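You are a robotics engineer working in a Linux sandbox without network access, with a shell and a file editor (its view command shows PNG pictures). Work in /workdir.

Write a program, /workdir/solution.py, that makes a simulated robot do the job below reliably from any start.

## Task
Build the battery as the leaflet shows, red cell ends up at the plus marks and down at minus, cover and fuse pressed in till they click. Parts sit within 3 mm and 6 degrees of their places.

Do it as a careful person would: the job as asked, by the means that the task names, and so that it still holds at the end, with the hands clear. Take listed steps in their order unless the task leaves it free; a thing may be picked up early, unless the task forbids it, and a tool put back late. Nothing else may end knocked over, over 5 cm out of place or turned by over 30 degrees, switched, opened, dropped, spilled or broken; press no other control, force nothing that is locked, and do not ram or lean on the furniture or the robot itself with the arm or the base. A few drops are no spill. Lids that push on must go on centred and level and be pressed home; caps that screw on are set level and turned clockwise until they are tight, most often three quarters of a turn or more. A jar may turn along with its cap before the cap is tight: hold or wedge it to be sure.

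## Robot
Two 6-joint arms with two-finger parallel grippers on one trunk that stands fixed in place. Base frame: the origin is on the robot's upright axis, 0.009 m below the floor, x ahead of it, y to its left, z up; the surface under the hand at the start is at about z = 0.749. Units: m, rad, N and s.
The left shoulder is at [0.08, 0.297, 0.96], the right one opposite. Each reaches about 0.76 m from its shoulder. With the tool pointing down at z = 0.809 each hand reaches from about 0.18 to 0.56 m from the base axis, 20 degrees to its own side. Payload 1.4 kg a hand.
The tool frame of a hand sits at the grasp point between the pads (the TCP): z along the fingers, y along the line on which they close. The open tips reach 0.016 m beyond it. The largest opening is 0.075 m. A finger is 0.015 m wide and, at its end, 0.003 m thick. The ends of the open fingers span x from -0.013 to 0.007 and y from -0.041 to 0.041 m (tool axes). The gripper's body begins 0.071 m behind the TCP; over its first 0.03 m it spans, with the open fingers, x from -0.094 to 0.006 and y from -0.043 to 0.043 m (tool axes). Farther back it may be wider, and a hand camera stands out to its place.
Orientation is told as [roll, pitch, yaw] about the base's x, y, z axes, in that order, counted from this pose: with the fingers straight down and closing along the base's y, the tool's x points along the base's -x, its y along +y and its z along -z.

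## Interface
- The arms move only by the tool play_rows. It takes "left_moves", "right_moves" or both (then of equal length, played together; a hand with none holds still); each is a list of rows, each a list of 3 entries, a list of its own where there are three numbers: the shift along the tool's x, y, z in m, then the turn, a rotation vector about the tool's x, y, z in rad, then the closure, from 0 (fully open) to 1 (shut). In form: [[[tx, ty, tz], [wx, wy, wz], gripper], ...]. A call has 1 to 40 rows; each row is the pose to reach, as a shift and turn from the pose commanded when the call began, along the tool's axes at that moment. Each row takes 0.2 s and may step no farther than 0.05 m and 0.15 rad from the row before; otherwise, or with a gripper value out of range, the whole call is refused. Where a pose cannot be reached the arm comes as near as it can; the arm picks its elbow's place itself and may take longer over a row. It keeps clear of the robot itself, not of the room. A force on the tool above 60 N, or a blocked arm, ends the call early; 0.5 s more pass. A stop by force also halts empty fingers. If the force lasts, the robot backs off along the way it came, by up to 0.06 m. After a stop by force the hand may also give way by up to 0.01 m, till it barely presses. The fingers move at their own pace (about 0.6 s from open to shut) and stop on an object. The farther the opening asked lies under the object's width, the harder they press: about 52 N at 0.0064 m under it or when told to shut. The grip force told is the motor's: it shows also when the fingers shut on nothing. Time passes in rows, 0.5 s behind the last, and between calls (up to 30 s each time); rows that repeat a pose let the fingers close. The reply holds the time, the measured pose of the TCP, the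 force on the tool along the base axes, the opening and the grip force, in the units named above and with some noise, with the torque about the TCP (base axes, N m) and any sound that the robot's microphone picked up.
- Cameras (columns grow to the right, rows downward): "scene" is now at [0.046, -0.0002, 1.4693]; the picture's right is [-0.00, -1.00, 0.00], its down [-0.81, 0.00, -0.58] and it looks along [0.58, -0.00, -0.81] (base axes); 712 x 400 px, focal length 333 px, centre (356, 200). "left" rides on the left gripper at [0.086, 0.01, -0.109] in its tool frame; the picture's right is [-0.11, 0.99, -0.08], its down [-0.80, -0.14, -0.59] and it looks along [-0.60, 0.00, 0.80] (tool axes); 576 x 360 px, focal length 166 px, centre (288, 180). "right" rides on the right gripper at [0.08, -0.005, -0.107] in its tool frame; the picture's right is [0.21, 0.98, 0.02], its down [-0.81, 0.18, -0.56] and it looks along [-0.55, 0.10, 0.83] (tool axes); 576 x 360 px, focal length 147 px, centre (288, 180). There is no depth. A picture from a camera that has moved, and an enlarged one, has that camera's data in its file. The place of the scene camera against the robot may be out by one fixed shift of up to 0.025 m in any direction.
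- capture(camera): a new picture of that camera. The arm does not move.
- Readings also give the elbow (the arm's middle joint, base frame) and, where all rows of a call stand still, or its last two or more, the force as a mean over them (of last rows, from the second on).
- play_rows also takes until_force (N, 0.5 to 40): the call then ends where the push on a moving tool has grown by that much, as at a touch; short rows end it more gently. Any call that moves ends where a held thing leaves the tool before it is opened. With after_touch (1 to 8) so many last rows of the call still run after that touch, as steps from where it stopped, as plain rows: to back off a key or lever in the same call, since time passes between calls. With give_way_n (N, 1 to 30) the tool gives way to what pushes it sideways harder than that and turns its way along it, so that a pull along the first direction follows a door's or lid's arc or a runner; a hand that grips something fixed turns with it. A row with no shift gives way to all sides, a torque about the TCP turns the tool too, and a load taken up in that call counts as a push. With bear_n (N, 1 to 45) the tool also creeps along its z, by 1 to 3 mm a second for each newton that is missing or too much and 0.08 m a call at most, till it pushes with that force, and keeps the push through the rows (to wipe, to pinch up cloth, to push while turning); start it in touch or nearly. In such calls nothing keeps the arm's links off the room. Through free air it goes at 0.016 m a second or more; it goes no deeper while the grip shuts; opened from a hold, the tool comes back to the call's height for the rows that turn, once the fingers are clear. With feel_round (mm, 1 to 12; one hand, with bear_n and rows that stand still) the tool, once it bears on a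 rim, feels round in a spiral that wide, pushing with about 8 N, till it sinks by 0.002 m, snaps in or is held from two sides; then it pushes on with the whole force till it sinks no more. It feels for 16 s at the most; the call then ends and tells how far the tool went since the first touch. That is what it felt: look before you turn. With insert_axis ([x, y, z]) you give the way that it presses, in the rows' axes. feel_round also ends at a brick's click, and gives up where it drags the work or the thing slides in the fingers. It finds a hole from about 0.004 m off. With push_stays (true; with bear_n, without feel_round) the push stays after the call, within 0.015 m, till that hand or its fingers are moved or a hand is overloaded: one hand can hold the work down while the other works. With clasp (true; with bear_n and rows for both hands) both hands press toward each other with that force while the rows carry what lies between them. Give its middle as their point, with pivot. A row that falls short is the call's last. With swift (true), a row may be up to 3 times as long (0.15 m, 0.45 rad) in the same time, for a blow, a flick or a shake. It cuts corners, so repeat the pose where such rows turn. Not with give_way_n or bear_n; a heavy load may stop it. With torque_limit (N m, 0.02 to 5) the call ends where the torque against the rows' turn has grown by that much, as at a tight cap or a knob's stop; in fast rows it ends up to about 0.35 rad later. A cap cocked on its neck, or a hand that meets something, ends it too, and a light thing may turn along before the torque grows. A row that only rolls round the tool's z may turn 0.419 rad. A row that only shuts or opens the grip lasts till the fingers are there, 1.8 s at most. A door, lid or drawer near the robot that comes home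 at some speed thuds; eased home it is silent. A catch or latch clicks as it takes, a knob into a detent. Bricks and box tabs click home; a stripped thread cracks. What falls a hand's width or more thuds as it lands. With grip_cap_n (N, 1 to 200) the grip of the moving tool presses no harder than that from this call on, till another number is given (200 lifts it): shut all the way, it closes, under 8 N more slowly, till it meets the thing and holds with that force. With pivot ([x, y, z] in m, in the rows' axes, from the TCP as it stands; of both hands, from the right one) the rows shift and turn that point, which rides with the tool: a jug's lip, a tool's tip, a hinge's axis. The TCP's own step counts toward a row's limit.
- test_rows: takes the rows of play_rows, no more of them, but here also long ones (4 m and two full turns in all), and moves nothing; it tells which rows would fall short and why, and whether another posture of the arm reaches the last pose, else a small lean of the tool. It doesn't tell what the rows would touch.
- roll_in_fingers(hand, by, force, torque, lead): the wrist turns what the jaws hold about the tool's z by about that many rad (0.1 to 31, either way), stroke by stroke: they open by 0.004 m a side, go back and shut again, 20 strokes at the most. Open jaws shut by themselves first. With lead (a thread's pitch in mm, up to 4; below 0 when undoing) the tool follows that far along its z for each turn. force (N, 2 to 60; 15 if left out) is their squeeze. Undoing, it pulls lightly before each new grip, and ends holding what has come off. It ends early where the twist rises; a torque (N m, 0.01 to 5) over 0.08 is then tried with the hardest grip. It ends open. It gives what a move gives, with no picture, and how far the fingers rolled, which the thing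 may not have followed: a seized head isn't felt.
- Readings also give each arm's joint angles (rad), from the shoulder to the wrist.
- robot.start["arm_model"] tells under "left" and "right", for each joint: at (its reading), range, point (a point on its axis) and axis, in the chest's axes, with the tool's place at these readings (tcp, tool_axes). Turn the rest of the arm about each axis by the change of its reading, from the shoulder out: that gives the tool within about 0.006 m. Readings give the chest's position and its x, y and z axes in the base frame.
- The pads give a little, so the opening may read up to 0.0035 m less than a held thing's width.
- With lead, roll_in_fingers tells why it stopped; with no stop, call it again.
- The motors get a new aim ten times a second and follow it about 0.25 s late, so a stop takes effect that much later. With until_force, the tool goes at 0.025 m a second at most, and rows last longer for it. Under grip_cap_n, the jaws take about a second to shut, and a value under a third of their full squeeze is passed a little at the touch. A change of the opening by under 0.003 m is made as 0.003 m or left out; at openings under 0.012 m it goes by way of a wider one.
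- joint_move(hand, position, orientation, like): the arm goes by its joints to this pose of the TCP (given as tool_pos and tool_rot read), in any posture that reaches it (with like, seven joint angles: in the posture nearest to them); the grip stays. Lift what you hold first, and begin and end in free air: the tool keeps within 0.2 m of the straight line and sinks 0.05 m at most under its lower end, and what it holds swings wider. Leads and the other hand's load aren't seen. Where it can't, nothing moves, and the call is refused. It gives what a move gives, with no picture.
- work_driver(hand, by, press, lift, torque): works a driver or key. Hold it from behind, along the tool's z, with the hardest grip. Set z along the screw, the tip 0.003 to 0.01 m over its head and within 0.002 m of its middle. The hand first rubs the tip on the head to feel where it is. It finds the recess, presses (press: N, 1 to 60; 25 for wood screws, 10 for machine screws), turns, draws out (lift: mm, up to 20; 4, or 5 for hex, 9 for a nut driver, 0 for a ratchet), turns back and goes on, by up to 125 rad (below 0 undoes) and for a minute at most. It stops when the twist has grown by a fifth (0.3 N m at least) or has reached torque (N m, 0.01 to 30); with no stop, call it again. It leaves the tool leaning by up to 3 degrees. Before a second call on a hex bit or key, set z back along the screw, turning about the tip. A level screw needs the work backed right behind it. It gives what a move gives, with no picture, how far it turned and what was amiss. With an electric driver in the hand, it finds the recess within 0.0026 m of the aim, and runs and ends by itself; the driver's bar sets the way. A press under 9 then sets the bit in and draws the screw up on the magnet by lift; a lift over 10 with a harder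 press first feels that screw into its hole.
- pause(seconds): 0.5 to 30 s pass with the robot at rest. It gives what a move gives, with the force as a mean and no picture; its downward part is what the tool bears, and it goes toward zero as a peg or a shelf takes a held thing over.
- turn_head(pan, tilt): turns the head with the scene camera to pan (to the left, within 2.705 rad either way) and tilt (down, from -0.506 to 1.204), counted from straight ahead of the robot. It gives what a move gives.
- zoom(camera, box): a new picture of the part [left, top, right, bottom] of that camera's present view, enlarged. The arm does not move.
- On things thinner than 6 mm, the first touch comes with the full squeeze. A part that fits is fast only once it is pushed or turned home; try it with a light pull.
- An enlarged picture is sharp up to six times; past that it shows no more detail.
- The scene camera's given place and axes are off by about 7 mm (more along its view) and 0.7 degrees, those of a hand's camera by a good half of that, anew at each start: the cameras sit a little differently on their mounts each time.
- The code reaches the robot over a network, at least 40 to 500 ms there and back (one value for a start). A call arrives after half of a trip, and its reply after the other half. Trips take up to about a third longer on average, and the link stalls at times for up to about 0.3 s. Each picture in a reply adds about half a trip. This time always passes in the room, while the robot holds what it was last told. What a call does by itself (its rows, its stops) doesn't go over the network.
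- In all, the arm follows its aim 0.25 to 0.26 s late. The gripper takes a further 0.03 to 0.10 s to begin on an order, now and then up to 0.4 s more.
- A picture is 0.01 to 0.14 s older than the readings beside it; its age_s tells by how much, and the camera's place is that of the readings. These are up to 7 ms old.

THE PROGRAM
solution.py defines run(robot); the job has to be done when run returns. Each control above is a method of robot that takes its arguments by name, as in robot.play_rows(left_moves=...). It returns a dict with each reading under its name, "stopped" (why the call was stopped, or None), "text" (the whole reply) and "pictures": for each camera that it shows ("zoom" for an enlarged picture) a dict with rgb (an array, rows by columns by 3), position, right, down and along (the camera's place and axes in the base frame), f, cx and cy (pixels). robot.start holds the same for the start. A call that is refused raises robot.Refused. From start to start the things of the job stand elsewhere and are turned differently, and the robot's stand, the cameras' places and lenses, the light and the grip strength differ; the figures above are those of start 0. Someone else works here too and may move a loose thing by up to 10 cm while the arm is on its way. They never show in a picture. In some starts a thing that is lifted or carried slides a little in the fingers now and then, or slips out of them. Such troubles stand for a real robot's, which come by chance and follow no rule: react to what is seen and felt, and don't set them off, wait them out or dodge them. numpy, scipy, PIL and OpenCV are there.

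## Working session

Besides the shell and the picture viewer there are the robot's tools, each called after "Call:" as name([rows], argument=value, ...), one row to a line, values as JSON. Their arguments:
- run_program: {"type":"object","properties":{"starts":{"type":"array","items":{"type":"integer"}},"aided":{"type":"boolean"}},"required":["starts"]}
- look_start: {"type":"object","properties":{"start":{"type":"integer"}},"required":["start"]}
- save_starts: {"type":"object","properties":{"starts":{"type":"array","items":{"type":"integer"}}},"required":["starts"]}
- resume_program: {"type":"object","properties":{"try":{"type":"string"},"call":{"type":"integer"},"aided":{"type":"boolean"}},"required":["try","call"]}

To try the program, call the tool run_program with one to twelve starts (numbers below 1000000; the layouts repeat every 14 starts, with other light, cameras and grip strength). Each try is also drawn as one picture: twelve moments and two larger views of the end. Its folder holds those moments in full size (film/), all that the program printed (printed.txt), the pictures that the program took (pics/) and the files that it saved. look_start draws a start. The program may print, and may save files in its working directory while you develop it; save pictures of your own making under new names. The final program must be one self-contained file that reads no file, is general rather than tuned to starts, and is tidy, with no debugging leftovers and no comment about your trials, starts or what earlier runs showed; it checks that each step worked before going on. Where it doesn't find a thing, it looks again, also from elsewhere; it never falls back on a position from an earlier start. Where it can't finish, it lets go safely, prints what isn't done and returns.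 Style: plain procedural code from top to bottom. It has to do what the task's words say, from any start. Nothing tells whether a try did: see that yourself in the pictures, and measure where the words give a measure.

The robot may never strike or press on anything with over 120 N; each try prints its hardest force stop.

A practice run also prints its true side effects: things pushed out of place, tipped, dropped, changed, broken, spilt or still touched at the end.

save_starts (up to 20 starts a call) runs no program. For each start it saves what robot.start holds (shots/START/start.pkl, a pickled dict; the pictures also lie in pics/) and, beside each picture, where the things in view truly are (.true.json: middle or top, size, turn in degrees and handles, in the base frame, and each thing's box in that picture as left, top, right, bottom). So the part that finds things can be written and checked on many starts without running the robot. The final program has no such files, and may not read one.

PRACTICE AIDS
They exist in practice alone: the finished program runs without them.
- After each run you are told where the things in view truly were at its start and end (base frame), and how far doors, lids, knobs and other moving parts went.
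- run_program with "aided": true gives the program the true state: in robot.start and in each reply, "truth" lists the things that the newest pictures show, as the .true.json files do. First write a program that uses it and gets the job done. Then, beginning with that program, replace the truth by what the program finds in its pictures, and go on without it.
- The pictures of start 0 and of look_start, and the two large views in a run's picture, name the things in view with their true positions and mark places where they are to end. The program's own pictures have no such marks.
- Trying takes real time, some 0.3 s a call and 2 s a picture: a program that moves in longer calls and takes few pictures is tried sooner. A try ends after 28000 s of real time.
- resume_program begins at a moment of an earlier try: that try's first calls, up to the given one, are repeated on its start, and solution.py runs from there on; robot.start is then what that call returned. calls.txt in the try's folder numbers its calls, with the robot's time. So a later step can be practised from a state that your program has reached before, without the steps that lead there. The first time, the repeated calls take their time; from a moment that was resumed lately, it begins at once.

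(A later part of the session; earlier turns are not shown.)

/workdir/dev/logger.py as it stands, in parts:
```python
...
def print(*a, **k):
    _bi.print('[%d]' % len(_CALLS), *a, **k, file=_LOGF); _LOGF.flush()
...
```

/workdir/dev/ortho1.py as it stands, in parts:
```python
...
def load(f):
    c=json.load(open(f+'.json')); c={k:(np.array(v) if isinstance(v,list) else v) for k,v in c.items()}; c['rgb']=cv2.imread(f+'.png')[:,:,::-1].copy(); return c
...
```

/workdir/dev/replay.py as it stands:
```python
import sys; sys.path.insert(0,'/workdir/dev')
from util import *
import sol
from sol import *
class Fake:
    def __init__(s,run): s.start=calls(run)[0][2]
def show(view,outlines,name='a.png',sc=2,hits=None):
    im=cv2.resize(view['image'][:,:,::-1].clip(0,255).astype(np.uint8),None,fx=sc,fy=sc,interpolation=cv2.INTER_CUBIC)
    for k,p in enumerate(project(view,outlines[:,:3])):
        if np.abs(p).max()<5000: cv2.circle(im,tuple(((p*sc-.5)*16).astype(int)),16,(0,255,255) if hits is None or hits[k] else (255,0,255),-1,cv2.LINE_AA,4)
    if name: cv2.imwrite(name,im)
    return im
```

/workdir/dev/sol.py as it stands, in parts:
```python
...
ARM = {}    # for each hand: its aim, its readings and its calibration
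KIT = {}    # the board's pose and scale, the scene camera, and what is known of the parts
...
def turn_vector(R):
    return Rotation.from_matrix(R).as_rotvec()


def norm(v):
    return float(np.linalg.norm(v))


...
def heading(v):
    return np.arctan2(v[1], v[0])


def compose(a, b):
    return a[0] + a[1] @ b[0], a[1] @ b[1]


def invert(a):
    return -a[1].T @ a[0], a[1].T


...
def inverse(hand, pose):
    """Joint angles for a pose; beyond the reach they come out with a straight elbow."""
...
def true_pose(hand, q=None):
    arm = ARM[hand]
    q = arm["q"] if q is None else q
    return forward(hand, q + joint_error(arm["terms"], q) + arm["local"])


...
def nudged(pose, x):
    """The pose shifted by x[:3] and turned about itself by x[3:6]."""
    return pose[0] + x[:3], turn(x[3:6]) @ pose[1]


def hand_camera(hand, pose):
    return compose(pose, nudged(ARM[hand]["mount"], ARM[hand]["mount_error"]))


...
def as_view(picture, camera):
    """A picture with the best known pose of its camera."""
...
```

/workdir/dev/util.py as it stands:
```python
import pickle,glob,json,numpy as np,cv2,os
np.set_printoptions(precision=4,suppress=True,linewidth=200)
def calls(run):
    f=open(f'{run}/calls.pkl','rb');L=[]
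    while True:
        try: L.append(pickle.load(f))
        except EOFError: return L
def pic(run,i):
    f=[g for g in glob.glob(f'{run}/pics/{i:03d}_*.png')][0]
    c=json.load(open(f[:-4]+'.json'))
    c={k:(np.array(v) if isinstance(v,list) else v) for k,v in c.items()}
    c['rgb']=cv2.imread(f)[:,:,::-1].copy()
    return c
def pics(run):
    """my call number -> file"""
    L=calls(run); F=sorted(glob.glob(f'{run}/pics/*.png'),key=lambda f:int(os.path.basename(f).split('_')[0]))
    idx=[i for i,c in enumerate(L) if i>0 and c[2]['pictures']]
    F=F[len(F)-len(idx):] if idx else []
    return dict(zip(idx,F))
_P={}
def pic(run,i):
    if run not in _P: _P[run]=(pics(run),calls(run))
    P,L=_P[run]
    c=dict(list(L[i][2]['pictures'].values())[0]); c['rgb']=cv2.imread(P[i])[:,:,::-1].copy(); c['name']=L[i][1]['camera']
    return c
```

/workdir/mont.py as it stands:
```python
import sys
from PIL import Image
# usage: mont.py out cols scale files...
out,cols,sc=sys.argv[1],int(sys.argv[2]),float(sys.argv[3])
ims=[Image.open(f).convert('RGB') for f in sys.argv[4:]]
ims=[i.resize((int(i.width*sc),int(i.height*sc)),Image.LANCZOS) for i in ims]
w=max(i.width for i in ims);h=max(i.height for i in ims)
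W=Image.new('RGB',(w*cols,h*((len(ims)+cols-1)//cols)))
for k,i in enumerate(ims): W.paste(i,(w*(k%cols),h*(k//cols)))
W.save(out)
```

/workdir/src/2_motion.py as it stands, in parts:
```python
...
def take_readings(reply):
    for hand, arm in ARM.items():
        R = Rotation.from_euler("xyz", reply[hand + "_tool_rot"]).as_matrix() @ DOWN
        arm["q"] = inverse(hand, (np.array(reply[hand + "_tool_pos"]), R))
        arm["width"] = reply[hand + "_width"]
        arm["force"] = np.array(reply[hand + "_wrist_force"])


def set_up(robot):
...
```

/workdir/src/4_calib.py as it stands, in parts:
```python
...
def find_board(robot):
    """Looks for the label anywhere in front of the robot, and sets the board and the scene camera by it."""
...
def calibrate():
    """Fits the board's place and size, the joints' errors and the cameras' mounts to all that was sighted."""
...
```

Call:
run_program(starts=[0,1,2,3,5,7,8,9,10,11,12,13], aided=true)

```text
start 0: the program ran to its end; ended at 95 s after 60 calls; force stops 0; side effects: none; picture: runs/010_start0/film.png
truly, at the start (base frame, m): battery cell middle [0.455, 0.061, 0.795], turned -118.0 degrees; battery cell middle [0.459, 0.144, 0.795], turned 114.0 degrees; battery cell middle [0.44, 0.176, 0.795], turned 150.0 degrees; battery cell middle [0.445, 0.28, 0.795], turned -72.0 degrees; battery cell middle [0.497, 0.063, 0.795], turned 76.0 degrees; battery cell middle [0.485, 0.19, 0.795], turned 96.0 degrees; battery cell middle [0.496, 0.226, 0.795], turned -162.0 degrees; battery cell middle [0.558, 0.103, 0.795], turned 46.0 degrees; battery cell middle [0.53, 0.146, 0.795], turned -35.0 degrees; battery cell middle [0.579, 0.21, 0.795], turned -20.0 degrees; cell spacer middle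 [0.608, -0.187, 0.779], turned 86.0 degrees; contact board middle [0.688, -0.174, 0.776], turned 103.0 degrees; battery cover middle [0.673, 0.205, 0.802], turned 95.0 degrees; blade fuse middle [0.501, -0.153, 0.764], turned -149.0 degrees; blue t-shirt middle [0.507, 0.489, 0.781], its own corners (two of the hem, then the upper outer ends) [[0.431, 0.472, 0.751], [0.501, 0.491, 0.751], [0.57, 0.395, 0.75], [0.444, 0.557, 0.75]], the middle of its top edge [0.594, 0.475, 0.754], 20% lying open; battery base middle [0.593, 0.003, 0.775], turned -83.0 degrees
truly, at the end (base frame, m): battery cell middle [0.455, 0.061, 0.795], turned -118.0 degrees; battery cell middle [0.459, 0.144, 0.795], turned 114.0 degrees; battery cell middle [0.44, 0.176, 0.795], turned 150.0 degrees; battery cell middle [0.445, 0.28, 0.795], turned -72.0 degrees; battery cell middle [0.497, 0.063, 0.795], turned 76.0 degrees; battery cell middle [0.485, 0.19, 0.795], turned 96.0 degrees; battery cell middle [0.496, 0.226, 0.795], turned -162.0 degrees; battery cell middle [0.558, 0.103, 0.795], turned 46.0 degrees; battery cell middle [0.53, 0.146, 0.795], turned -35.0 degrees; battery cell middle [0.579, 0.21, 0.795], turned -20.0 degrees; cell spacer middle [0.608, -0.187, 0.779], turned 86.0 degrees; contact board middle [0.688, -0.174, 0.776], turned 103.0 degrees; battery cover middle [0.673, 0.205, 0.802], turned 95.0 degrees; blade fuse middle [0.501, -0.153, 0.764], turned -149.0 degrees; blue t-shirt middle [0.507, 0.489, 0.781], its own corners (two of the hem, then the upper outer ends) [[0.431, 0.472, 0.751], [0.501, 0.491, 0.751], [0.57, 0.395, 0.75], [0.444, 0.557, 0.75]], the middle of its top edge [0.594, 0.475, 0.754], 20% lying open; folded blue t-shirt middle [0.614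, -0.471, 0.801], turned -83.0 degrees
real s 74 cpu 1

start 1: the program ran to its end; ended at 90 s after 60 calls; force stops 0; side effects: none; picture: runs/010_start1/film.png
truly, at the start (base frame, m): battery cell middle [0.453, 0.036, 0.781], turned -130.0 degrees; battery cell middle [0.449, 0.084, 0.781], turned 88.0 degrees; battery cell middle [0.431, 0.15, 0.781], turned 85.0 degrees; battery cell middle [0.441, 0.204, 0.781], turned 71.0 degrees; battery cell middle [0.484, -0.001, 0.781], turned -34.0 degrees; battery cell middle [0.492, 0.089, 0.781], turned -61.0 degrees; battery cell middle [0.485, 0.159, 0.781], turned 67.0 degrees; battery cell middle [0.53, 0.022, 0.781], turned -160.0 degrees; battery cell middle [0.534, 0.092, 0.781], turned 65.0 degrees; battery cell middle [0.53, 0.139, 0.781], turned 161.0 degrees; cell spacer middle [0.565, -0.222, 0.766], turned -85.0 degrees; contact board middle [0.658, -0.23, 0.761], turned -59.0 degrees; battery cover middle [0.626, 0.078, 0.775], turned 94.0 degrees; blade fuse middle [0.459, -0.202, 0.752], turned -109.0 degrees; blue t-shirt middle [0.495, 0.44, 0.77], its own corners (two of the hem, then the upper outer ends) [[0.419, 0.425, 0.74], [0.49, 0.442, 0.74], [0.555, 0.344, 0.74], [0.435, 0.51, 0.74]], the middle of its top edge [0.582, 0.424, 0.744], 20% lying open; battery base middle [0.568, -0.049, 0.762], turned -85.0 degrees
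truly, at the end (base frame, m): battery cell middle [0.453, 0.036, 0.781], turned -130.0 degrees; battery cell middle [0.449, 0.084, 0.781], turned 88.0 degrees; battery cell middle [0.431, 0.15, 0.781], turned 85.0 degrees; battery cell middle [0.441, 0.204, 0.781], turned 71.0 degrees; battery cell middle [0.484, -0.001, 0.781], turned -34.0 degrees; battery cell middle [0.492, 0.089, 0.781], turned -61.0 degrees; battery cell middle [0.485, 0.159, 0.781], turned 67.0 degrees; battery cell middle [0.53, 0.022, 0.781], turned -160.0 degrees; battery cell middle [0.534, 0.092, 0.781], turned 65.0 degrees; battery cell middle [0.53, 0.139, 0.781], turned 161.0 degrees; cell spacer middle [0.565, -0.222, 0.766], turned -85.0 degrees; contact board middle [0.658, -0.23, 0.761], turned -59.0 degrees; battery cover middle [0.626, 0.078, 0.775], turned 94.0 degrees; blade fuse middle [0.459, -0.202, 0.752], turned -109.0 degrees; blue t-shirt middle [0.495, 0.44, 0.77], its own corners (two of the hem, then the upper outer ends) [[0.419, 0.425, 0.74], [0.49, 0.442, 0.74], [0.555, 0.344, 0.74], [0.435, 0.51, 0.74]], the middle of its top edge [0.582, 0.424, 0.744], 20% lying open; folded blue t-shirt middle [0.576, -0.523, 0.79], turned -85.0 degrees
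real s 61 cpu 1

start 2: the program ran to its end; ended at 83 s after 60 calls; force stops 0; side effects: none; picture: runs/010_start2/film.png
truly, at the start (base frame, m): battery cell middle [0.461, -0.01, 0.779], turned -165.0 degrees; battery cell middle [0.444, 0.148, 0.779], turned 123.0 degrees; battery cell middle [0.451, 0.203, 0.779], turned 13.0 degrees; battery cell middle [0.478, 0.27, 0.779], turned 51.0 degrees; battery cell middle [0.482, 0.076, 0.779], turned 97.0 degrees; battery cell middle [0.505, 0.155, 0.779], turned -74.0 degrees; battery cell middle [0.506, 0.207, 0.779], turned -77.0 degrees; battery cell middle [0.524, 0.087, 0.779], turned 53.0 degrees; battery cell middle [0.538, 0.146, 0.779], turned -25.0 degrees; battery cell middle [0.552, 0.18, 0.779], turned -162.0 degrees; cell spacer middle [0.55, -0.216, 0.763], turned 89.0 degrees; contact board middle [0.644, -0.217, 0.759], turned -91.0 degrees; battery cover middle [0.682, 0.142, 0.785], turned 82.0 degrees; blade fuse middle [0.44, -0.246, 0.748], turned -80.0 degrees; battery base middle [0.573, -0.028, 0.759], turned -91.0 degrees; blue t-shirt middle [0.551, 0.465, 0.764], its own corners (two of the hem, then the upper outer ends) [[0.473, 0.458, 0.734], [0.545, 0.468, 0.734], [0.6, 0.363, 0.734], [0.498, 0.541, 0.734]], the middle of its top edge [0.635, 0.44, 0.738], 20% lying open
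truly, at the end (base frame, m): battery cell middle [0.461, -0.01, 0.779], turned -165.0 degrees; battery cell middle [0.444, 0.148, 0.779], turned 123.0 degrees; battery cell middle [0.451, 0.203, 0.779], turned 13.0 degrees; battery cell middle [0.478, 0.27, 0.779], turned 51.0 degrees; battery cell middle [0.482, 0.076, 0.779], turned 97.0 degrees; battery cell middle [0.505, 0.155, 0.779], turned -74.0 degrees; battery cell middle [0.506, 0.207, 0.779], turned -77.0 degrees; battery cell middle [0.524, 0.087, 0.779], turned 53.0 degrees; battery cell middle [0.538, 0.146, 0.779], turned -25.0 degrees; battery cell middle [0.552, 0.18, 0.779], turned -162.0 degrees; cell spacer middle [0.55, -0.216, 0.763], turned 89.0 degrees; contact board middle [0.644, -0.217, 0.759], turned -91.0 degrees; battery cover middle [0.682, 0.142, 0.785], turned 82.0 degrees; blade fuse middle [0.44, -0.246, 0.748], turned -80.0 degrees; folded blue t-shirt middle [0.532, -0.501, 0.785], turned -91.0 degrees; folded blue t-shirt middle [0.533, -0.5, 0.763], turned -89.0 degrees
real s 65 cpu 1

start 3: the program ran to its end; ended at 85 s after 60 calls; force stops 0; side effects: none; picture: runs/010_start3/film.png
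truly, at the start (base frame, m): battery cell middle [0.412, -0.042, 0.789], turned -155.0 degrees; battery cell middle [0.447, 0.039, 0.789], turned -135.0 degrees; battery cell middle [0.434, 0.135, 0.789], turned -11.0 degrees; battery cell middle [0.453, 0.191, 0.789], turned 46.0 degrees; battery cell middle [0.496, -0.06, 0.789], turned -174.0 degrees; battery cell middle [0.49, 0.086, 0.789], turned -67.0 degrees; battery cell middle [0.48, 0.119, 0.789], turned -147.0 degrees; battery cell middle [0.512, -0.01, 0.789], turned -80.0 degrees; battery cell middle [0.533, 0.057, 0.789], turned -178.0 degrees; battery cell middle [0.537, 0.107, 0.789], turned -140.0 degrees; cell spacer middle [0.588, -0.264, 0.77], turned 31.0 degrees; contact board middle [0.479, -0.284, 0.77], turned 103.0 degrees; battery cover middle [0.59, 0.082, 0.783], turned 81.0 degrees; blade fuse middle [0.388, -0.263, 0.759], turned 101.0 degrees; folded blue t-shirt middle [0.462, -0.561, 0.796], turned -95.0 degrees; folded blue t-shirt middle [0.464, -0.56, 0.775], turned -94.0 degrees
truly, at the end (base frame, m): battery cell middle [0.412, -0.042, 0.789], turned -155.0 degrees; battery cell middle [0.447, 0.039, 0.789], turned -135.0 degrees; battery cell middle [0.434, 0.135, 0.789], turned -11.0 degrees; battery cell middle [0.453, 0.191, 0.789], turned 46.0 degrees; battery cell middle [0.496, -0.06, 0.789], turned -174.0 degrees; battery cell middle [0.49, 0.086, 0.789], turned -67.0 degrees; battery cell middle [0.48, 0.119, 0.789], turned -147.0 degrees; battery cell middle [0.512, -0.01, 0.789], turned -80.0 degrees; battery cell middle [0.533, 0.057, 0.789], turned -178.0 degrees; battery cell middle [0.537, 0.107, 0.789], turned -140.0 degrees; cell spacer middle [0.588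, -0.264, 0.77], turned 31.0 degrees; contact board middle [0.479, -0.284, 0.77], turned 103.0 degrees; battery cover middle [0.59, 0.082, 0.783], turned 81.0 degrees; blade fuse middle [0.388, -0.263, 0.759], turned 101.0 degrees; folded blue t-shirt middle [0.462, -0.561, 0.796], turned -95.0 degrees; folded blue t-shirt middle [0.464, -0.56, 0.775], turned -94.0 degrees
real s 67 cpu 1

start 5: the program ran to its end; ended at 98 s after 60 calls; force stops 0; side effects: none; picture: runs/010_start5/film.png
truly, at the start (base frame, m): battery cell middle [0.429, 0.009, 0.78], turned 83.0 degrees; battery cell middle [0.44, 0.082, 0.78], turned -64.0 degrees; battery cell middle [0.436, 0.133, 0.78], turned -143.0 degrees; battery cell middle [0.413, 0.173, 0.78], turned -73.0 degrees; battery cell middle [0.488, 0.059, 0.78], turned 146.0 degrees; battery cell middle [0.484, 0.111, 0.78], turned -34.0 degrees; battery cell middle [0.48, 0.162, 0.78], turned 14.0 degrees; battery cell middle [0.536, 0.037, 0.78], turned -11.0 degrees; battery cell middle [0.527, 0.117, 0.78], turned 50.0 degrees; battery cell middle [0.588, 0.095, 0.78], turned -177.0 degrees; cell spacer middle [0.559, -0.251, 0.764], turned -86.0 degrees; contact board middle [0.663, -0.247, 0.76], turned 127.0 degrees; battery cover middle [0.646, 0.14, 0.786], turned -72.0 degrees; blade fuse middle [0.45, -0.309, 0.749], turned -17.0 degrees; battery base middle [0.566, -0.064, 0.76], turned -86.0 degrees; battery kit board middle [0.566, -0.069, 0.758], turned -86.0 degrees
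truly, at the end (base frame, m): battery cell middle [0.429, 0.009, 0.78], turned 83.0 degrees; battery cell middle [0.44, 0.082, 0.78], turned -64.0 degrees; battery cell middle [0.436, 0.133, 0.78], turned -143.0 degrees; battery cell middle [0.413, 0.173, 0.78], turned -73.0 degrees; battery cell middle [0.488, 0.059, 0.78], turned 146.0 degrees; battery cell middle [0.484, 0.111, 0.78], turned -34.0 degrees; battery cell middle [0.48, 0.162, 0.78], turned 14.0 degrees; battery cell middle [0.536, 0.037, 0.78], turned -11.0 degrees; battery cell middle [0.527, 0.117, 0.78], turned 50.0 degrees; battery cell middle [0.588, 0.095, 0.78], turned -177.0 degrees; cell spacer middle [0.559, -0.251, 0.764], turned -86.0 degrees; contact board middle [0.663, -0.247, 0.76], turned 127.0 degrees; battery cover middle [0.646, 0.14, 0.786], turned -72.0 degrees; blade fuse middle [0.45, -0.309, 0.749], turned -17.0 degrees; blue t-shirt middle [0.503, 0.425, 0.765], its own corners (two of the hem, then the upper outer ends) [[0.426, 0.413, 0.735], [0.497, 0.428, 0.735], [0.561, 0.328, 0.735], [0.444, 0.497, 0.735]], the middle of its top edge [0.589, 0.407, 0.739], 20% lying open; folded blue t-shirt middle [0.564, -0.538, 0.786], turned -86.0 degrees
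real s 78 cpu 1

start 7: the program ran to its end; ended at 91 s after 60 calls; force stops 0; side effects: none; picture: runs/010_start7/film.png
truly, at the start (base frame, m): battery cell middle [0.416, 0.003, 0.788], turned 130.0 degrees; battery cell middle [0.429, 0.034, 0.788], turned -40.0 degrees; battery cell middle [0.394, 0.086, 0.788], turned -22.0 degrees; battery cell middle [0.391, 0.237, 0.776], turned -126.0 degrees; battery cell middle [0.461, 0.032, 0.788], turned -7.0 degrees; battery cell middle [0.436, 0.077, 0.788], turned -127.0 degrees; battery cell middle [0.468, 0.113, 0.788], turned 148.0 degrees; battery cell middle [0.487, 0.002, 0.788], turned -38.0 degrees; battery cell middle [0.506, 0.06, 0.788], turned -137.0 degrees; battery cell middle [0.503, 0.112, 0.788], turned -141.0 degrees; cell spacer middle [0.5, -0.279, 0.768], turned -179.0 degrees; contact board middle [0.61, -0.294, 0.766], turned 102.0 degrees; battery cover middle [0.586, 0.107, 0.782], turned -68.0 degrees; blade fuse middle [0.444, -0.224, 0.757], turned 100.0 degrees; blue t-shirt middle [0.482, 0.397, 0.774], its own corners (two of the hem, then the upper outer ends) [[0.405, 0.386, 0.744], [0.476, 0.4, 0.744], [0.538, 0.299, 0.743], [0.424, 0.47, 0.743]], the middle of its top edge [0.568, 0.378, 0.747], 20% lying open; folded blue t-shirt middle [0.528, -0.567, 0.794], turned -87.0 degrees
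truly, at the end (base frame, m): battery cell middle [0.416, 0.003, 0.788], turned 130.0 degrees; battery cell middle [0.429, 0.034, 0.788], turned -40.0 degrees; battery cell middle [0.394, 0.086, 0.788], turned -22.0 degrees; battery cell middle [0.391, 0.237, 0.776], turned -126.0 degrees; battery cell middle [0.461, 0.032, 0.788], turned -7.0 degrees; battery cell middle [0.436, 0.077, 0.788], turned -127.0 degrees; battery cell middle [0.468, 0.113, 0.788], turned 148.0 degrees; battery cell middle [0.487, 0.002, 0.788], turned -38.0 degrees; battery cell middle [0.506, 0.06, 0.788], turned -137.0 degrees; battery cell middle [0.503, 0.112, 0.788], turned -141.0 degrees; cell spacer middle [0.5, -0.279, 0.768], turned -179.0 degrees; contact board middle [0.61, -0.294, 0.766], turned 102.0 degrees; battery cover middle [0.586, 0.107, 0.782], turned -68.0 degrees; blade fuse middle [0.444, -0.224, 0.757], turned 100.0 degrees; blue t-shirt middle [0.482, 0.397, 0.774], its own corners (two of the hem, then the upper outer ends) [[0.405, 0.386, 0.744], [0.476, 0.4, 0.744], [0.538, 0.299, 0.743], [0.424, 0.47, 0.743]], the middle of its top edge [0.568, 0.378, 0.747], 20% lying open; folded blue t-shirt middle [0.528, -0.567, 0.794], turned -87.0 degrees
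real s 62 cpu 1

start 8: the program ran to its end; ended at 81 s after 60 calls; force stops 0; side effects: none; picture: runs/010_start8/film.png
truly, at the start (base frame, m): battery cell middle [0.38, -0.011, 0.781], turned -148.0 degrees; battery cell middle [0.403, 0.114, 0.781], turned 99.0 degrees; battery cell middle [0.404, 0.191, 0.781], turned 1.0 degrees; battery cell middle [0.41, 0.253, 0.781], turned -31.0 degrees; battery cell middle [0.465, -0.003, 0.781], turned 34.0 degrees; battery cell middle [0.446, 0.163, 0.781], turned 95.0 degrees; battery cell middle [0.45, 0.217, 0.781], turned -68.0 degrees; battery cell middle [0.495, 0.061, 0.781], turned -156.0 degrees; battery cell middle [0.496, 0.113, 0.781], turned 176.0 degrees; battery cell middle [0.486, 0.184, 0.781], turned 111.0 degrees; cell spacer middle [0.508, -0.229, 0.765], turned 90.0 degrees; contact board middle [0.597, -0.232, 0.761], turned 85.0 degrees; battery cover middle [0.599, 0.187, 0.775], turned 177.0 degrees; blade fuse middle [0.383, -0.293, 0.75], turned -67.0 degrees; folded blue t-shirt middle [0.475, -0.514, 0.787], turned -91.0 degrees; folded blue t-shirt middle [0.476, -0.514, 0.766], turned -89.0 degrees
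truly, at the end (base frame, m): battery cell middle [0.38, -0.011, 0.781], turned -148.0 degrees; battery cell middle [0.403, 0.114, 0.781], turned 99.0 degrees; battery cell middle [0.404, 0.191, 0.781], turned 1.0 degrees; battery cell middle [0.41, 0.253, 0.781], turned -31.0 degrees; battery cell middle [0.465, -0.003, 0.781], turned 34.0 degrees; battery cell middle [0.446, 0.163, 0.781], turned 95.0 degrees; battery cell middle [0.45, 0.217, 0.781], turned -68.0 degrees; battery cell middle [0.495, 0.061, 0.781], turned -156.0 degrees; battery cell middle [0.496, 0.113, 0.781], turned 176.0 degrees; battery cell middle [0.486, 0.184, 0.781], turned 111.0 degrees; cell spacer middle [0.508, -0.229, 0.765], turned 90.0 degrees; contact board middle [0.597, -0.232, 0.761], turned 85.0 degrees; battery cover middle [0.599, 0.187, 0.775], turned 177.0 degrees; blade fuse middle [0.383, -0.293, 0.75], turned -67.0 degrees; folded blue t-shirt middle [0.475, -0.514, 0.787], turned -91.0 degrees; folded blue t-shirt middle [0.476, -0.514, 0.766], turned -89.0 degrees
real s 57 cpu 1

start 9: the program ran to its end; ended at 87 s after 60 calls; force stops 0; side effects: none; picture: runs/010_start9/film.png
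truly, at the start (base frame, m): battery cell middle [0.428, -0.014, 0.791], turned 145.0 degrees; battery cell middle [0.429, 0.058, 0.791], turned -161.0 degrees; battery cell middle [0.445, 0.157, 0.791], turned -125.0 degrees; battery cell middle [0.432, 0.189, 0.791], turned 80.0 degrees; battery cell middle [0.485, 0.048, 0.791], turned 112.0 degrees; battery cell middle [0.468, 0.096, 0.791], turned -22.0 degrees; battery cell middle [0.486, 0.171, 0.791], turned -93.0 degrees; battery cell middle [0.505, 0.01, 0.791], turned 50.0 degrees; battery cell middle [0.534, 0.068, 0.791], turned 111.0 degrees; battery cell middle [0.547, 0.097, 0.791], turned -2.0 degrees; cell spacer middle [0.497, -0.271, 0.775], turned 83.0 degrees; contact board middle [0.599, -0.293, 0.771], turned 129.0 degrees; battery cover middle [0.643, 0.032, 0.785], turned 101.0 degrees; blade fuse middle [0.398, -0.336, 0.76], turned 143.0 degrees; folded blue t-shirt middle [0.449, -0.554, 0.797], turned -96.0 degrees; folded blue t-shirt middle [0.45, -0.553, 0.776], turned -95.0 degrees
truly, at the end (base frame, m): battery cell middle [0.428, -0.014, 0.791], turned 145.0 degrees; battery cell middle [0.429, 0.058, 0.791], turned -161.0 degrees; battery cell middle [0.445, 0.157, 0.791], turned -125.0 degrees; battery cell middle [0.432, 0.189, 0.791], turned 80.0 degrees; battery cell middle [0.485, 0.048, 0.791], turned 112.0 degrees; battery cell middle [0.468, 0.096, 0.791], turned -22.0 degrees; battery cell middle [0.486, 0.171, 0.791], turned -93.0 degrees; battery cell middle [0.505, 0.01, 0.791], turned 50.0 degrees; battery cell middle [0.534, 0.068, 0.791], turned 111.0 degrees; battery cell middle [0.547, 0.097, 0.791], turned -2.0 degrees; cell spacer middle [0.497,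 -0.271, 0.775], turned 83.0 degrees; contact board middle [0.599, -0.293, 0.771], turned 129.0 degrees; battery cover middle [0.643, 0.032, 0.785], turned 101.0 degrees; blade fuse middle [0.398, -0.336, 0.76], turned 143.0 degrees; folded blue t-shirt middle [0.449, -0.554, 0.797], turned -96.0 degrees; folded blue t-shirt middle [0.45, -0.553, 0.776], turned -95.0 degrees
real s 63 cpu 1

start 10: the program ran to its end; ended at 103 s after 60 calls; force stops 0; side effects: none; picture: runs/010_start10/film.png
truly, at the start (base frame, m): battery cell middle [0.383, 0.028, 0.791], turned 6.0 degrees; battery cell middle [0.401, 0.058, 0.791], turned -117.0 degrees; battery cell middle [0.393, 0.136, 0.791], turned -128.0 degrees; battery cell middle [0.414, 0.25, 0.778], turned -144.0 degrees; battery cell middle [0.46, 0.001, 0.791], turned -16.0 degrees; battery cell middle [0.447, 0.085, 0.791], turned -168.0 degrees; battery cell middle [0.446, 0.137, 0.791], turned 66.0 degrees; battery cell middle [0.495, 0.009, 0.791], turned -114.0 degrees; battery cell middle [0.494, 0.06, 0.791], turned 118.0 degrees; battery cell middle [0.538, 0.131, 0.791], turned -10.0 degrees; cell spacer middle [0.486, -0.303, 0.773], turned 76.0 degrees; contact board middle [0.596, -0.278, 0.771], turned -89.0 degrees; battery cover middle [0.606, 0.084, 0.797], turned 106.0 degrees; blade fuse middle [0.422, -0.229, 0.76], turned 70.0 degrees; battery base middle [0.52, -0.094, 0.771], turned -89.0 degrees; battery kit board middle [0.52, -0.099, 0.769], turned -89.0 degrees
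truly, at the end (base frame, m): battery cell middle [0.383, 0.028, 0.791], turned 6.0 degrees; battery cell middle [0.401, 0.058, 0.791], turned -117.0 degrees; battery cell middle [0.393, 0.136, 0.791], turned -128.0 degrees; battery cell middle [0.414, 0.25, 0.778], turned -144.0 degrees; battery cell middle [0.46, 0.001, 0.791], turned -16.0 degrees; battery cell middle [0.447, 0.085, 0.791], turned -168.0 degrees; battery cell middle [0.446, 0.137, 0.791], turned 66.0 degrees; battery cell middle [0.495, 0.009, 0.791], turned -114.0 degrees; battery cell middle [0.494, 0.06, 0.791], turned 118.0 degrees; battery cell middle [0.538, 0.131, 0.791], turned -10.0 degrees; cell spacer middle [0.486, -0.303, 0.773], turned 76.0 degrees; contact board middle [0.596, -0.278, 0.771], turned -89.0 degrees; battery cover middle [0.606, 0.084, 0.797], turned 106.0 degrees; blade fuse middle [0.422, -0.229, 0.76], turned 70.0 degrees; blue t-shirt middle [0.483, 0.398, 0.776], its own corners (two of the hem, then the upper outer ends) [[0.405, 0.39, 0.746], [0.478, 0.401, 0.746], [0.536, 0.298, 0.746], [0.428, 0.472, 0.746]], the middle of its top edge [0.568, 0.376, 0.75], 20% lying open; folded blue t-shirt middle [0.493, -0.567, 0.797], turned -89.0 degrees
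real s 81 cpu 1

start 11: the program ran to its end; ended at 114 s after 60 calls; force stops 0; side effects: none; picture: runs/010_start11/film.png
truly, at the start (base frame, m): battery cell middle [0.438, -0.004, 0.791], turned -62.0 degrees; battery cell middle [0.437, 0.047, 0.791], turned -130.0 degrees; battery cell middle [0.437, 0.099, 0.791], turned -163.0 degrees; battery cell middle [0.436, 0.15, 0.791], turned -166.0 degrees; battery cell middle [0.467, -0.114, 0.791], turned -79.0 degrees; battery cell middle [0.483, 0.074, 0.791], turned 164.0 degrees; battery cell middle [0.483, 0.125, 0.791], turned 6.0 degrees; battery cell middle [0.531, -0.003, 0.791], turned -60.0 degrees; battery cell middle [0.53, 0.049, 0.791], turned -143.0 degrees; battery cell middle [0.552, 0.093, 0.791], turned 118.0 degrees; cell spacer middle [0.513, -0.294, 0.775], turned -85.0 degrees; contact board middle [0.606, -0.295, 0.771], turned 103.0 degrees; battery cover middle [0.622, 0.088, 0.785], turned -87.0 degrees; blade fuse middle [0.427, -0.195, 0.76], turned -59.0 degrees; battery base middle [0.555, -0.106, 0.771], turned -89.0 degrees; battery kit board middle [0.555, -0.111, 0.77], turned -89.0 degrees
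truly, at the end (base frame, m): battery cell middle [0.438, -0.004, 0.791], turned -62.0 degrees; battery cell middle [0.437, 0.047, 0.791], turned -130.0 degrees; battery cell middle [0.437, 0.099, 0.791], turned -163.0 degrees; battery cell middle [0.436, 0.15, 0.791], turned -166.0 degrees; battery cell middle [0.467, -0.114, 0.791], turned -79.0 degrees; battery cell middle [0.483, 0.074, 0.791], turned 164.0 degrees; battery cell middle [0.483, 0.125, 0.791], turned 6.0 degrees; battery cell middle [0.531, -0.003, 0.791], turned -60.0 degrees; battery cell middle [0.53, 0.049, 0.791], turned -143.0 degrees; battery cell middle [0.552, 0.093, 0.791], turned 118.0 degrees; cell spacer middle [0.513, -0.294, 0.775], turned -85.0 degrees; contact board middle [0.606, -0.295, 0.771], turned 103.0 degrees; battery cover middle [0.622, 0.088, 0.785], turned -87.0 degrees; blade fuse middle [0.427, -0.195, 0.76], turned -59.0 degrees; blue t-shirt middle [0.521, 0.387, 0.777], its own corners (two of the hem, then the upper outer ends) [[0.443, 0.378, 0.747], [0.515, 0.39, 0.747], [0.573, 0.286, 0.746], [0.466, 0.461, 0.746]], the middle of its top edge [0.606, 0.364, 0.751], 20% lying open; folded blue t-shirt middle [0.525, -0.579, 0.797], turned -89.0 degrees
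real s 89 cpu 1

start 12: the program ran to its end; ended at 81 s after 60 calls; force stops 0; side effects: none; picture: runs/010_start12/film.png
truly, at the start (base frame, m): battery cell middle [0.436, -0.081, 0.787], turned -120.0 degrees; battery cell middle [0.434, -0.013, 0.787], turned 128.0 degrees; battery cell middle [0.451, 0.056, 0.787], turned -139.0 degrees; battery cell middle [0.446, 0.15, 0.787], turned -172.0 degrees; battery cell middle [0.473, -0.064, 0.787], turned 148.0 degrees; battery cell middle [0.487, 0.053, 0.787], turned 127.0 degrees; battery cell middle [0.493, 0.101, 0.787], turned 83.0 degrees; battery cell middle [0.516, -0.068, 0.787], turned -119.0 degrees; battery cell middle [0.538, -0.003, 0.787], turned -161.0 degrees; battery cell middle [0.573, 0.047, 0.787], turned -104.0 degrees; cell spacer middle [0.588, -0.355, 0.771], turned -111.0 degrees; contact board middle [0.5, -0.336, 0.767], turned -100.0 degrees; battery cover middle [0.631, 0.001, 0.793], turned 82.0 degrees; blade fuse middle [0.401, -0.251, 0.756], turned -150.0 degrees; battery base middle [0.546, -0.157, 0.767], turned -95.0 degrees; battery kit board middle [0.546, -0.162, 0.766], turned -95.0 degrees
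truly, at the end (base frame, m): battery cell middle [0.436, -0.081, 0.787], turned -120.0 degrees; battery cell middle [0.434, -0.013, 0.787], turned 128.0 degrees; battery cell middle [0.451, 0.056, 0.787], turned -139.0 degrees; battery cell middle [0.446, 0.15, 0.787], turned -172.0 degrees; battery cell middle [0.473, -0.064, 0.787], turned 148.0 degrees; battery cell middle [0.487, 0.053, 0.787], turned 127.0 degrees; battery cell middle [0.493, 0.101, 0.787], turned 83.0 degrees; battery cell middle [0.516, -0.068, 0.787], turned -119.0 degrees; battery cell middle [0.538, -0.003, 0.787], turned -161.0 degrees; battery cell middle [0.573, 0.047, 0.787], turned -104.0 degrees; cell spacer middle [0.588, -0.355, 0.771], turned -111.0 degrees; contact board middle [0.5, -0.336, 0.767], turned -100.0 degrees; battery cover middle [0.631, 0.001, 0.793], turned 82.0 degrees; blade fuse middle [0.401, -0.251, 0.756], turned -150.0 degrees; folded blue t-shirt middle [0.468, -0.624, 0.793], turned -95.0 degrees; folded blue t-shirt middle [0.469, -0.624, 0.772], turned -94.0 degrees
real s 65 cpu 1

start 13: the program ran to its end; ended at 80 s after 60 calls; force stops 0; side effects: none; picture: runs/010_start13/film.png
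truly, at the start (base frame, m): battery cell middle [0.369, 0.042, 0.755], turned -95.0 degrees; battery cell middle [0.43, 0.094, 0.791], turned 126.0 degrees; battery cell middle [0.446, 0.163, 0.791], turned -47.0 degrees; battery cell middle [0.482, 0.246, 0.791], turned 4.0 degrees; battery cell middle [0.444, 0.037, 0.791], turned 35.0 degrees; battery cell middle [0.49, 0.137, 0.791], turned 61.0 degrees; battery cell middle [0.492, 0.187, 0.791], turned 105.0 degrees; battery cell middle [0.52, 0.036, 0.791], turned -6.0 degrees; battery cell middle [0.534, 0.11, 0.791], turned -148.0 degrees; battery cell middle [0.536, 0.16, 0.791], turned 3.0 degrees; cell spacer middle [0.523, -0.197, 0.774], turned 70.0 degrees; contact board middle [0.615, -0.225, 0.772], turned 88.0 degrees; battery cover middle [0.626, 0.14, 0.785], turned 4.0 degrees; blade fuse middle [0.437, -0.257, 0.761], turned -73.0 degrees; battery base middle [0.551, -0.042, 0.772], turned -92.0 degrees; battery kit board middle [0.551, -0.047, 0.77], turned -92.0 degrees
truly, at the end (base frame, m): battery cell middle [0.369, 0.042, 0.755], turned -95.0 degrees; battery cell middle [0.43, 0.094, 0.791], turned 126.0 degrees; battery cell middle [0.446, 0.163, 0.791], turned -47.0 degrees; battery cell middle [0.482, 0.246, 0.791], turned 4.0 degrees; battery cell middle [0.444, 0.037, 0.791], turned 35.0 degrees; battery cell middle [0.49, 0.137, 0.791], turned 61.0 degrees; battery cell middle [0.492, 0.187, 0.791], turned 105.0 degrees; battery cell middle [0.52, 0.036, 0.791], turned -6.0 degrees; battery cell middle [0.534, 0.11, 0.791], turned -148.0 degrees; battery cell middle [0.536, 0.16, 0.791], turned 3.0 degrees; cell spacer middle [0.523, -0.197, 0.774], turned 70.0 degrees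; contact board middle [0.615, -0.225, 0.772], turned 88.0 degrees; battery cover middle [0.626, 0.14, 0.785], turned 4.0 degrees; blade fuse middle [0.437, -0.257, 0.761], turned -73.0 degrees; folded blue t-shirt middle [0.498, -0.513, 0.798], turned -92.0 degrees; folded blue t-shirt middle [0.499, -0.512, 0.777], turned -91.0 degrees
real s 70 cpu 1
```

```bash
cd /workdir
cat >> dev/replay.py <<'EOF'
def truth(run,upto=10**9):
    T={}
    for c in calls(run)[:upto]:
        t=c[2].get('truth',[])
        if isinstance(t,dict): t=t.get('things',sum([v['things'] if isinstance(v,dict) else v for v in t.values()],[]))
        for x in t: T.setdefault((x['name'],tuple(np.round(x['centre'],2))),x)
    return list(T.values())
def true_board(run):
    b=[t for t in truth(run) if t['name']=='battery kit board'][0]
    s=b['size'][0]/.6
    return np.array([b['centre'][0],b['centre'][1],b['foot_top_z'][0]+.012*s]),s,b['yaw']+90
def begin(run):
    L=calls(run); set_up(Fake(run))
    KIT.update(scale=0.001,f=L[0][2]['pictures']['scene']['f'])
    as_view(pic(run,5),'scene')
    keep=sol.look; sol.look=lambda r,c,p: as_view(pic(run,6),'scene')
    find_board(None); sol.look=keep
    return L
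RUNS=[f'runs/010_start{i}' for i in (0,1,2,3,5,7,8,9,10,11,12,13)]
EOF
cat > dev/t_cal3.py <<'EOF'
from replay import *
import copy
out={}
for run in RUNS:
    sol.print=lambda *a: print(round(a[-1],2),end=' ')
    L=begin(run);first={}
    for i,c in enumerate(L):
        if 'left_width' in c[2]: take_readings(c[2])
        if c[0]=='zoom' and c[1]['camera']!='scene' and i not in (12,14):
            h=c[1]['camera'];first[h]=first.get(h,0)+1
            (sight_fingertips if first[h] in (2,3) else sight_label)(as_view(pic(run,i),h),h)
    out[run]=copy.deepcopy((ARM,{k:v for k,v in KIT.items() if k!='last_fit'},true_board(run)))
    print(run,[len(a['tips']) for a in ARM.values()])
pickle.dump(out,open('dev/sights.pkl','wb'))
EOF
python3 dev/t_cal3.py; python3 mont.py a.png 4 0.62 runs/010_start{0,1,2,3,5,7,8,9,10,11,12,13}/pics/011_zoom.png
```

```text
0.91 0.42 0.53 0.09 0.55 0.89 0.94 0.89 0.8 0.11 0.83 0.86 0.23 0.74 0.91 0.9 0.94 0.92 0.54 0.92 0.88 runs/010_start0 [4, 4]
0.93 0.19 0.59 0.1 0.63 0.84 0.93 0.87 0.74 0.16 0.79 0.75 0.35 0.72 0.84 0.87 0.95 0.93 0.74 0.9 0.84 runs/010_start1 [4, 4]
0.92 0.48 0.5 0.17 0.56 0.85 0.84 0.87 0.81 0.15 0.84 0.8 0.24 0.68 0.85 0.86 0.91 0.89 0.51 0.85 0.81 runs/010_start2 [4, 4]
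0.9 0.65 0.31 0.16 0.56 0.7 0.89 0.92 0.85 0.11 0.88 0.74 0.74 0.3 0.77 0.86 0.88 0.75 0.72 0.44 0.09 runs/010_start3 [4, 4]
0.92 0.81 0.41 0.1 0.8 0.82 0.94 0.96 0.89 0.32 0.97 0.82 0.79 0.52 0.79 0.93 0.94 0.89 0.76 0.86 0.77 runs/010_start5 [4, 4]
0.97 0.64 0.79 0.69 0.64 0.96 0.94 0.98 0.87 0.13 0.94 0.89 0.75 0.71 0.86 0.91 0.93 0.83 0.86 0.18 0.3 runs/010_start7 [4, 4]
0.25 0.9 0.88 0.72 0.13 0.86 0.8 0.9 0.96 0.51 0.46 0.92 0.83 0.38 0.82 0.85 0.9 0.9 0.82 0.7 0.13 0.73 runs/010_start8 [4, 4]
0.92 0.26 0.56 0.15 0.18 0.78 0.93 0.87 0.84 0.07 0.85 0.84 0.65 0.61 0.84 0.86 0.87 0.77 0.78 0.82 0.24 runs/010_start9 [4, 4]
0.92 0.82 0.65 0.16 0.84 0.86 0.95 0.97 0.83 0.11 0.99 0.87 0.13 0.75 0.88 0.95 0.92 0.87 0.82 0.83 0.71 runs/010_start10 [4, 4]
0.89 0.36 0.66 0.18 0.18 0.69 0.84 0.85 0.83 0.11 0.82 0.75 0.53 0.52 0.71 0.81 0.86 0.7 0.73 0.6 0.65 runs/010_start11 [4, 4]
0.9 0.18 0.15 0.17 0.13 0.22 0.89 0.83 0.19 0.11 0.22 0.89 0.67 0.71 0.9 0.82 0.92 0.3 0.78 0.33 0.15 runs/010_start12 [4, 4]
0.91 0.28 0.14 0.18 0.66 0.9 0.92 0.93 0.87 0.34 0.86 0.81 0.55 0.58 0.82 0.93 0.94 0.81 0.53 0.79 0.74 runs/010_start13 [4, 4]
```

View /workdir/a.png

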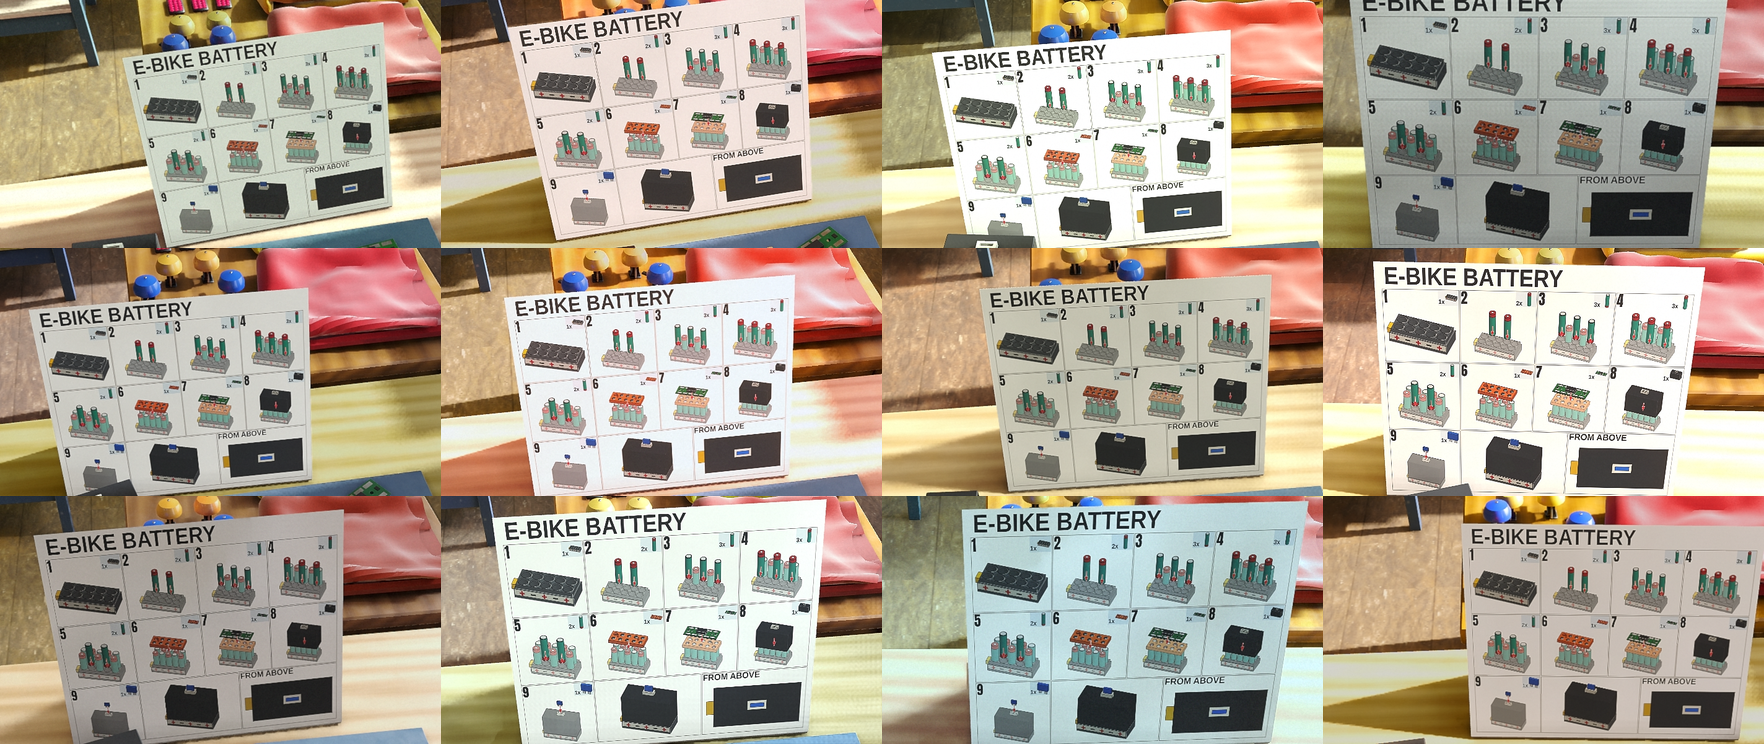

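```bash
cd /workdir && cat > dev/t_cal4.py <<'EOF'
from replay import *
import copy
D=pickle.load(open('dev/sights.pkl','rb'))
sol.print=lambda *a:0
def go(verbose=True):
    T=[];M=[];E=[];RES=[]
    for run,(A,K,(p,s,yaw)) in D.items():
        ARM.update(copy.deepcopy(A));KIT.update(copy.deepcopy(K))
        for it in range(2):
            calibrate()
            res=[]
            for h,a in ARM.items():
                keep=[]
                for q,pose,cov in a['sightings']:
                    c=hand_camera(h,true_pose(h,q));d=np.r_[c[0]-pose[0],turn_vector(c[1]@pose[1].T)]
                    if norm(d[:3])<0.012: keep.append((q,pose,cov))
                    if np.sqrt(cov[:3,:3].trace())<0.0012:
                        t=compose(pose,invert(nudged(a['mount'],a['mount_error'])))
                        res.append(np.r_[t[0]-true_pose(h,q)[0],inverse(h,t)-inverse(h,true_pose(h,q))]*1000)
                a['sightings']=keep
        E.append(np.r_[(KIT['board'][0]-p)*1000,(KIT['scale']*1000-s)*100,np.degrees(heading(KIT['board'][1][:,0]))-yaw])
        RES+=res
        if verbose: print(run[-7:],E[-1].round(1),len(res),np.std(res,0).round(1),KIT['cal'].std().round(2))
        for a in ARM.values(): T.append(a['terms']*1000);M.append(a['mount_error']*1000)
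    print('err mean',np.mean(E,0).round(2),'std',np.std(E,0).round(2),'res',np.std(RES,0).round(2))
    if verbose: print(np.mean(T,0).round(1),np.std(T,0).round(1),np.mean(M[::2],0).round(1),np.mean(M[1::2],0).round(1),np.std(M,0).round(1),sep='\n')
if __name__=='__main__': go()
EOF
python3 dev/t_cal4.py
```

```text
_start0 [-1.3  6.9  1.  -0.3  0.5] 4 [0.2 0.6 0.9 2.2 2.5 3.9 5.4 9.2 2. ] 1.11
_start1 [-6.8  0.1  2.9 -0.5  0.1] 4 [0.3 0.8 0.7 0.9 4.4 7.7 7.7 3.7 2. ] 1.04
_start2 [ -7.  -13.5  -0.8  -0.5  -1.5] 4 [0.3 0.5 1.3 2.5 2.2 8.1 9.3 8.9 1.9] 1.02
_start3 [5.3 4.7 1.8 0.1 0.2] 5 [0.5 0.8 0.7 1.2 2.2 5.4 6.  4.9 1.2] 0.87
_start5 [-2.6  1.8  1.3 -0.3  0.3] 4 [0.1 0.9 1.2 1.2 2.4 7.3 9.  6.6 2.6] 1.0
_start7 [ 2.7  9.8  0.8 -0.4  1.5] 4 [ 0.8  1.1  1.1  1.5  4.9 11.9 11.5  3.8  3.4] 1.05
_start8 [-2.8 -5.  -1.3  0.1 -0.5] 4 [0.3 1.  0.9 2.  2.6 6.4 6.7 6.1 2.5] 0.88
_start9 [ 11.8 -17.7  -0.1  -0.1  -1.6] 9 [0.9 1.  0.9 1.9 3.4 7.5 5.9 4.1 3.1] 1.01
start10 [-15.7 -18.3   1.   -0.2  -2.5] 6 [0.4 0.8 1.1 1.  3.7 8.5 9.9 5.3 2.5] 1.13
start11 [ 0.2  2.1 -0.9 -0.2 -0.6] 5 [0.9 0.9 0.6 1.4 4.5 9.  7.  2.5 1.8] 1.02
start12 [ 4.  14.4  0.4  0.5  1.2] 2 [0.1 0.2 0.7 1.6 3.1 3.4 1.6 2.9 2.6] 0.76
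start13 [-0.7  6.8  0.9 -0.3  0.8] 5 [0.6 0.8 1.3 0.9 3.6 8.3 8.4 4.4 2.4] 0.98
err mean [-1.07 -0.67  0.59 -0.16 -0.19] std [ 6.68 10.31  1.15  0.26  1.15] res [0.6  0.88 1.03 1.74 3.62 7.93 7.92 5.68 2.63]
[[-0.4 -6.8  2.1 -0.   2.5  4.8]
 [ 0.   0.3  1.5  8.7  4.   0. ]
 [ 0.   0.   0.   2.6  4.2  0. ]]
[[25.3  5.   4.5 32.  16.9 48. ]
 [ 0.   0.2  0.9  2.7  1.9  0. ]
 [ 0.   0.   0.   1.8  3.   0. ]]
[-1.6  0.5  1.7  1.9 -6.   1.3]
[-2.2 -0.   1.   2.9 -8.6 -0.7]
[3.  2.4 3.2 3.2 4.1 2.4]
```

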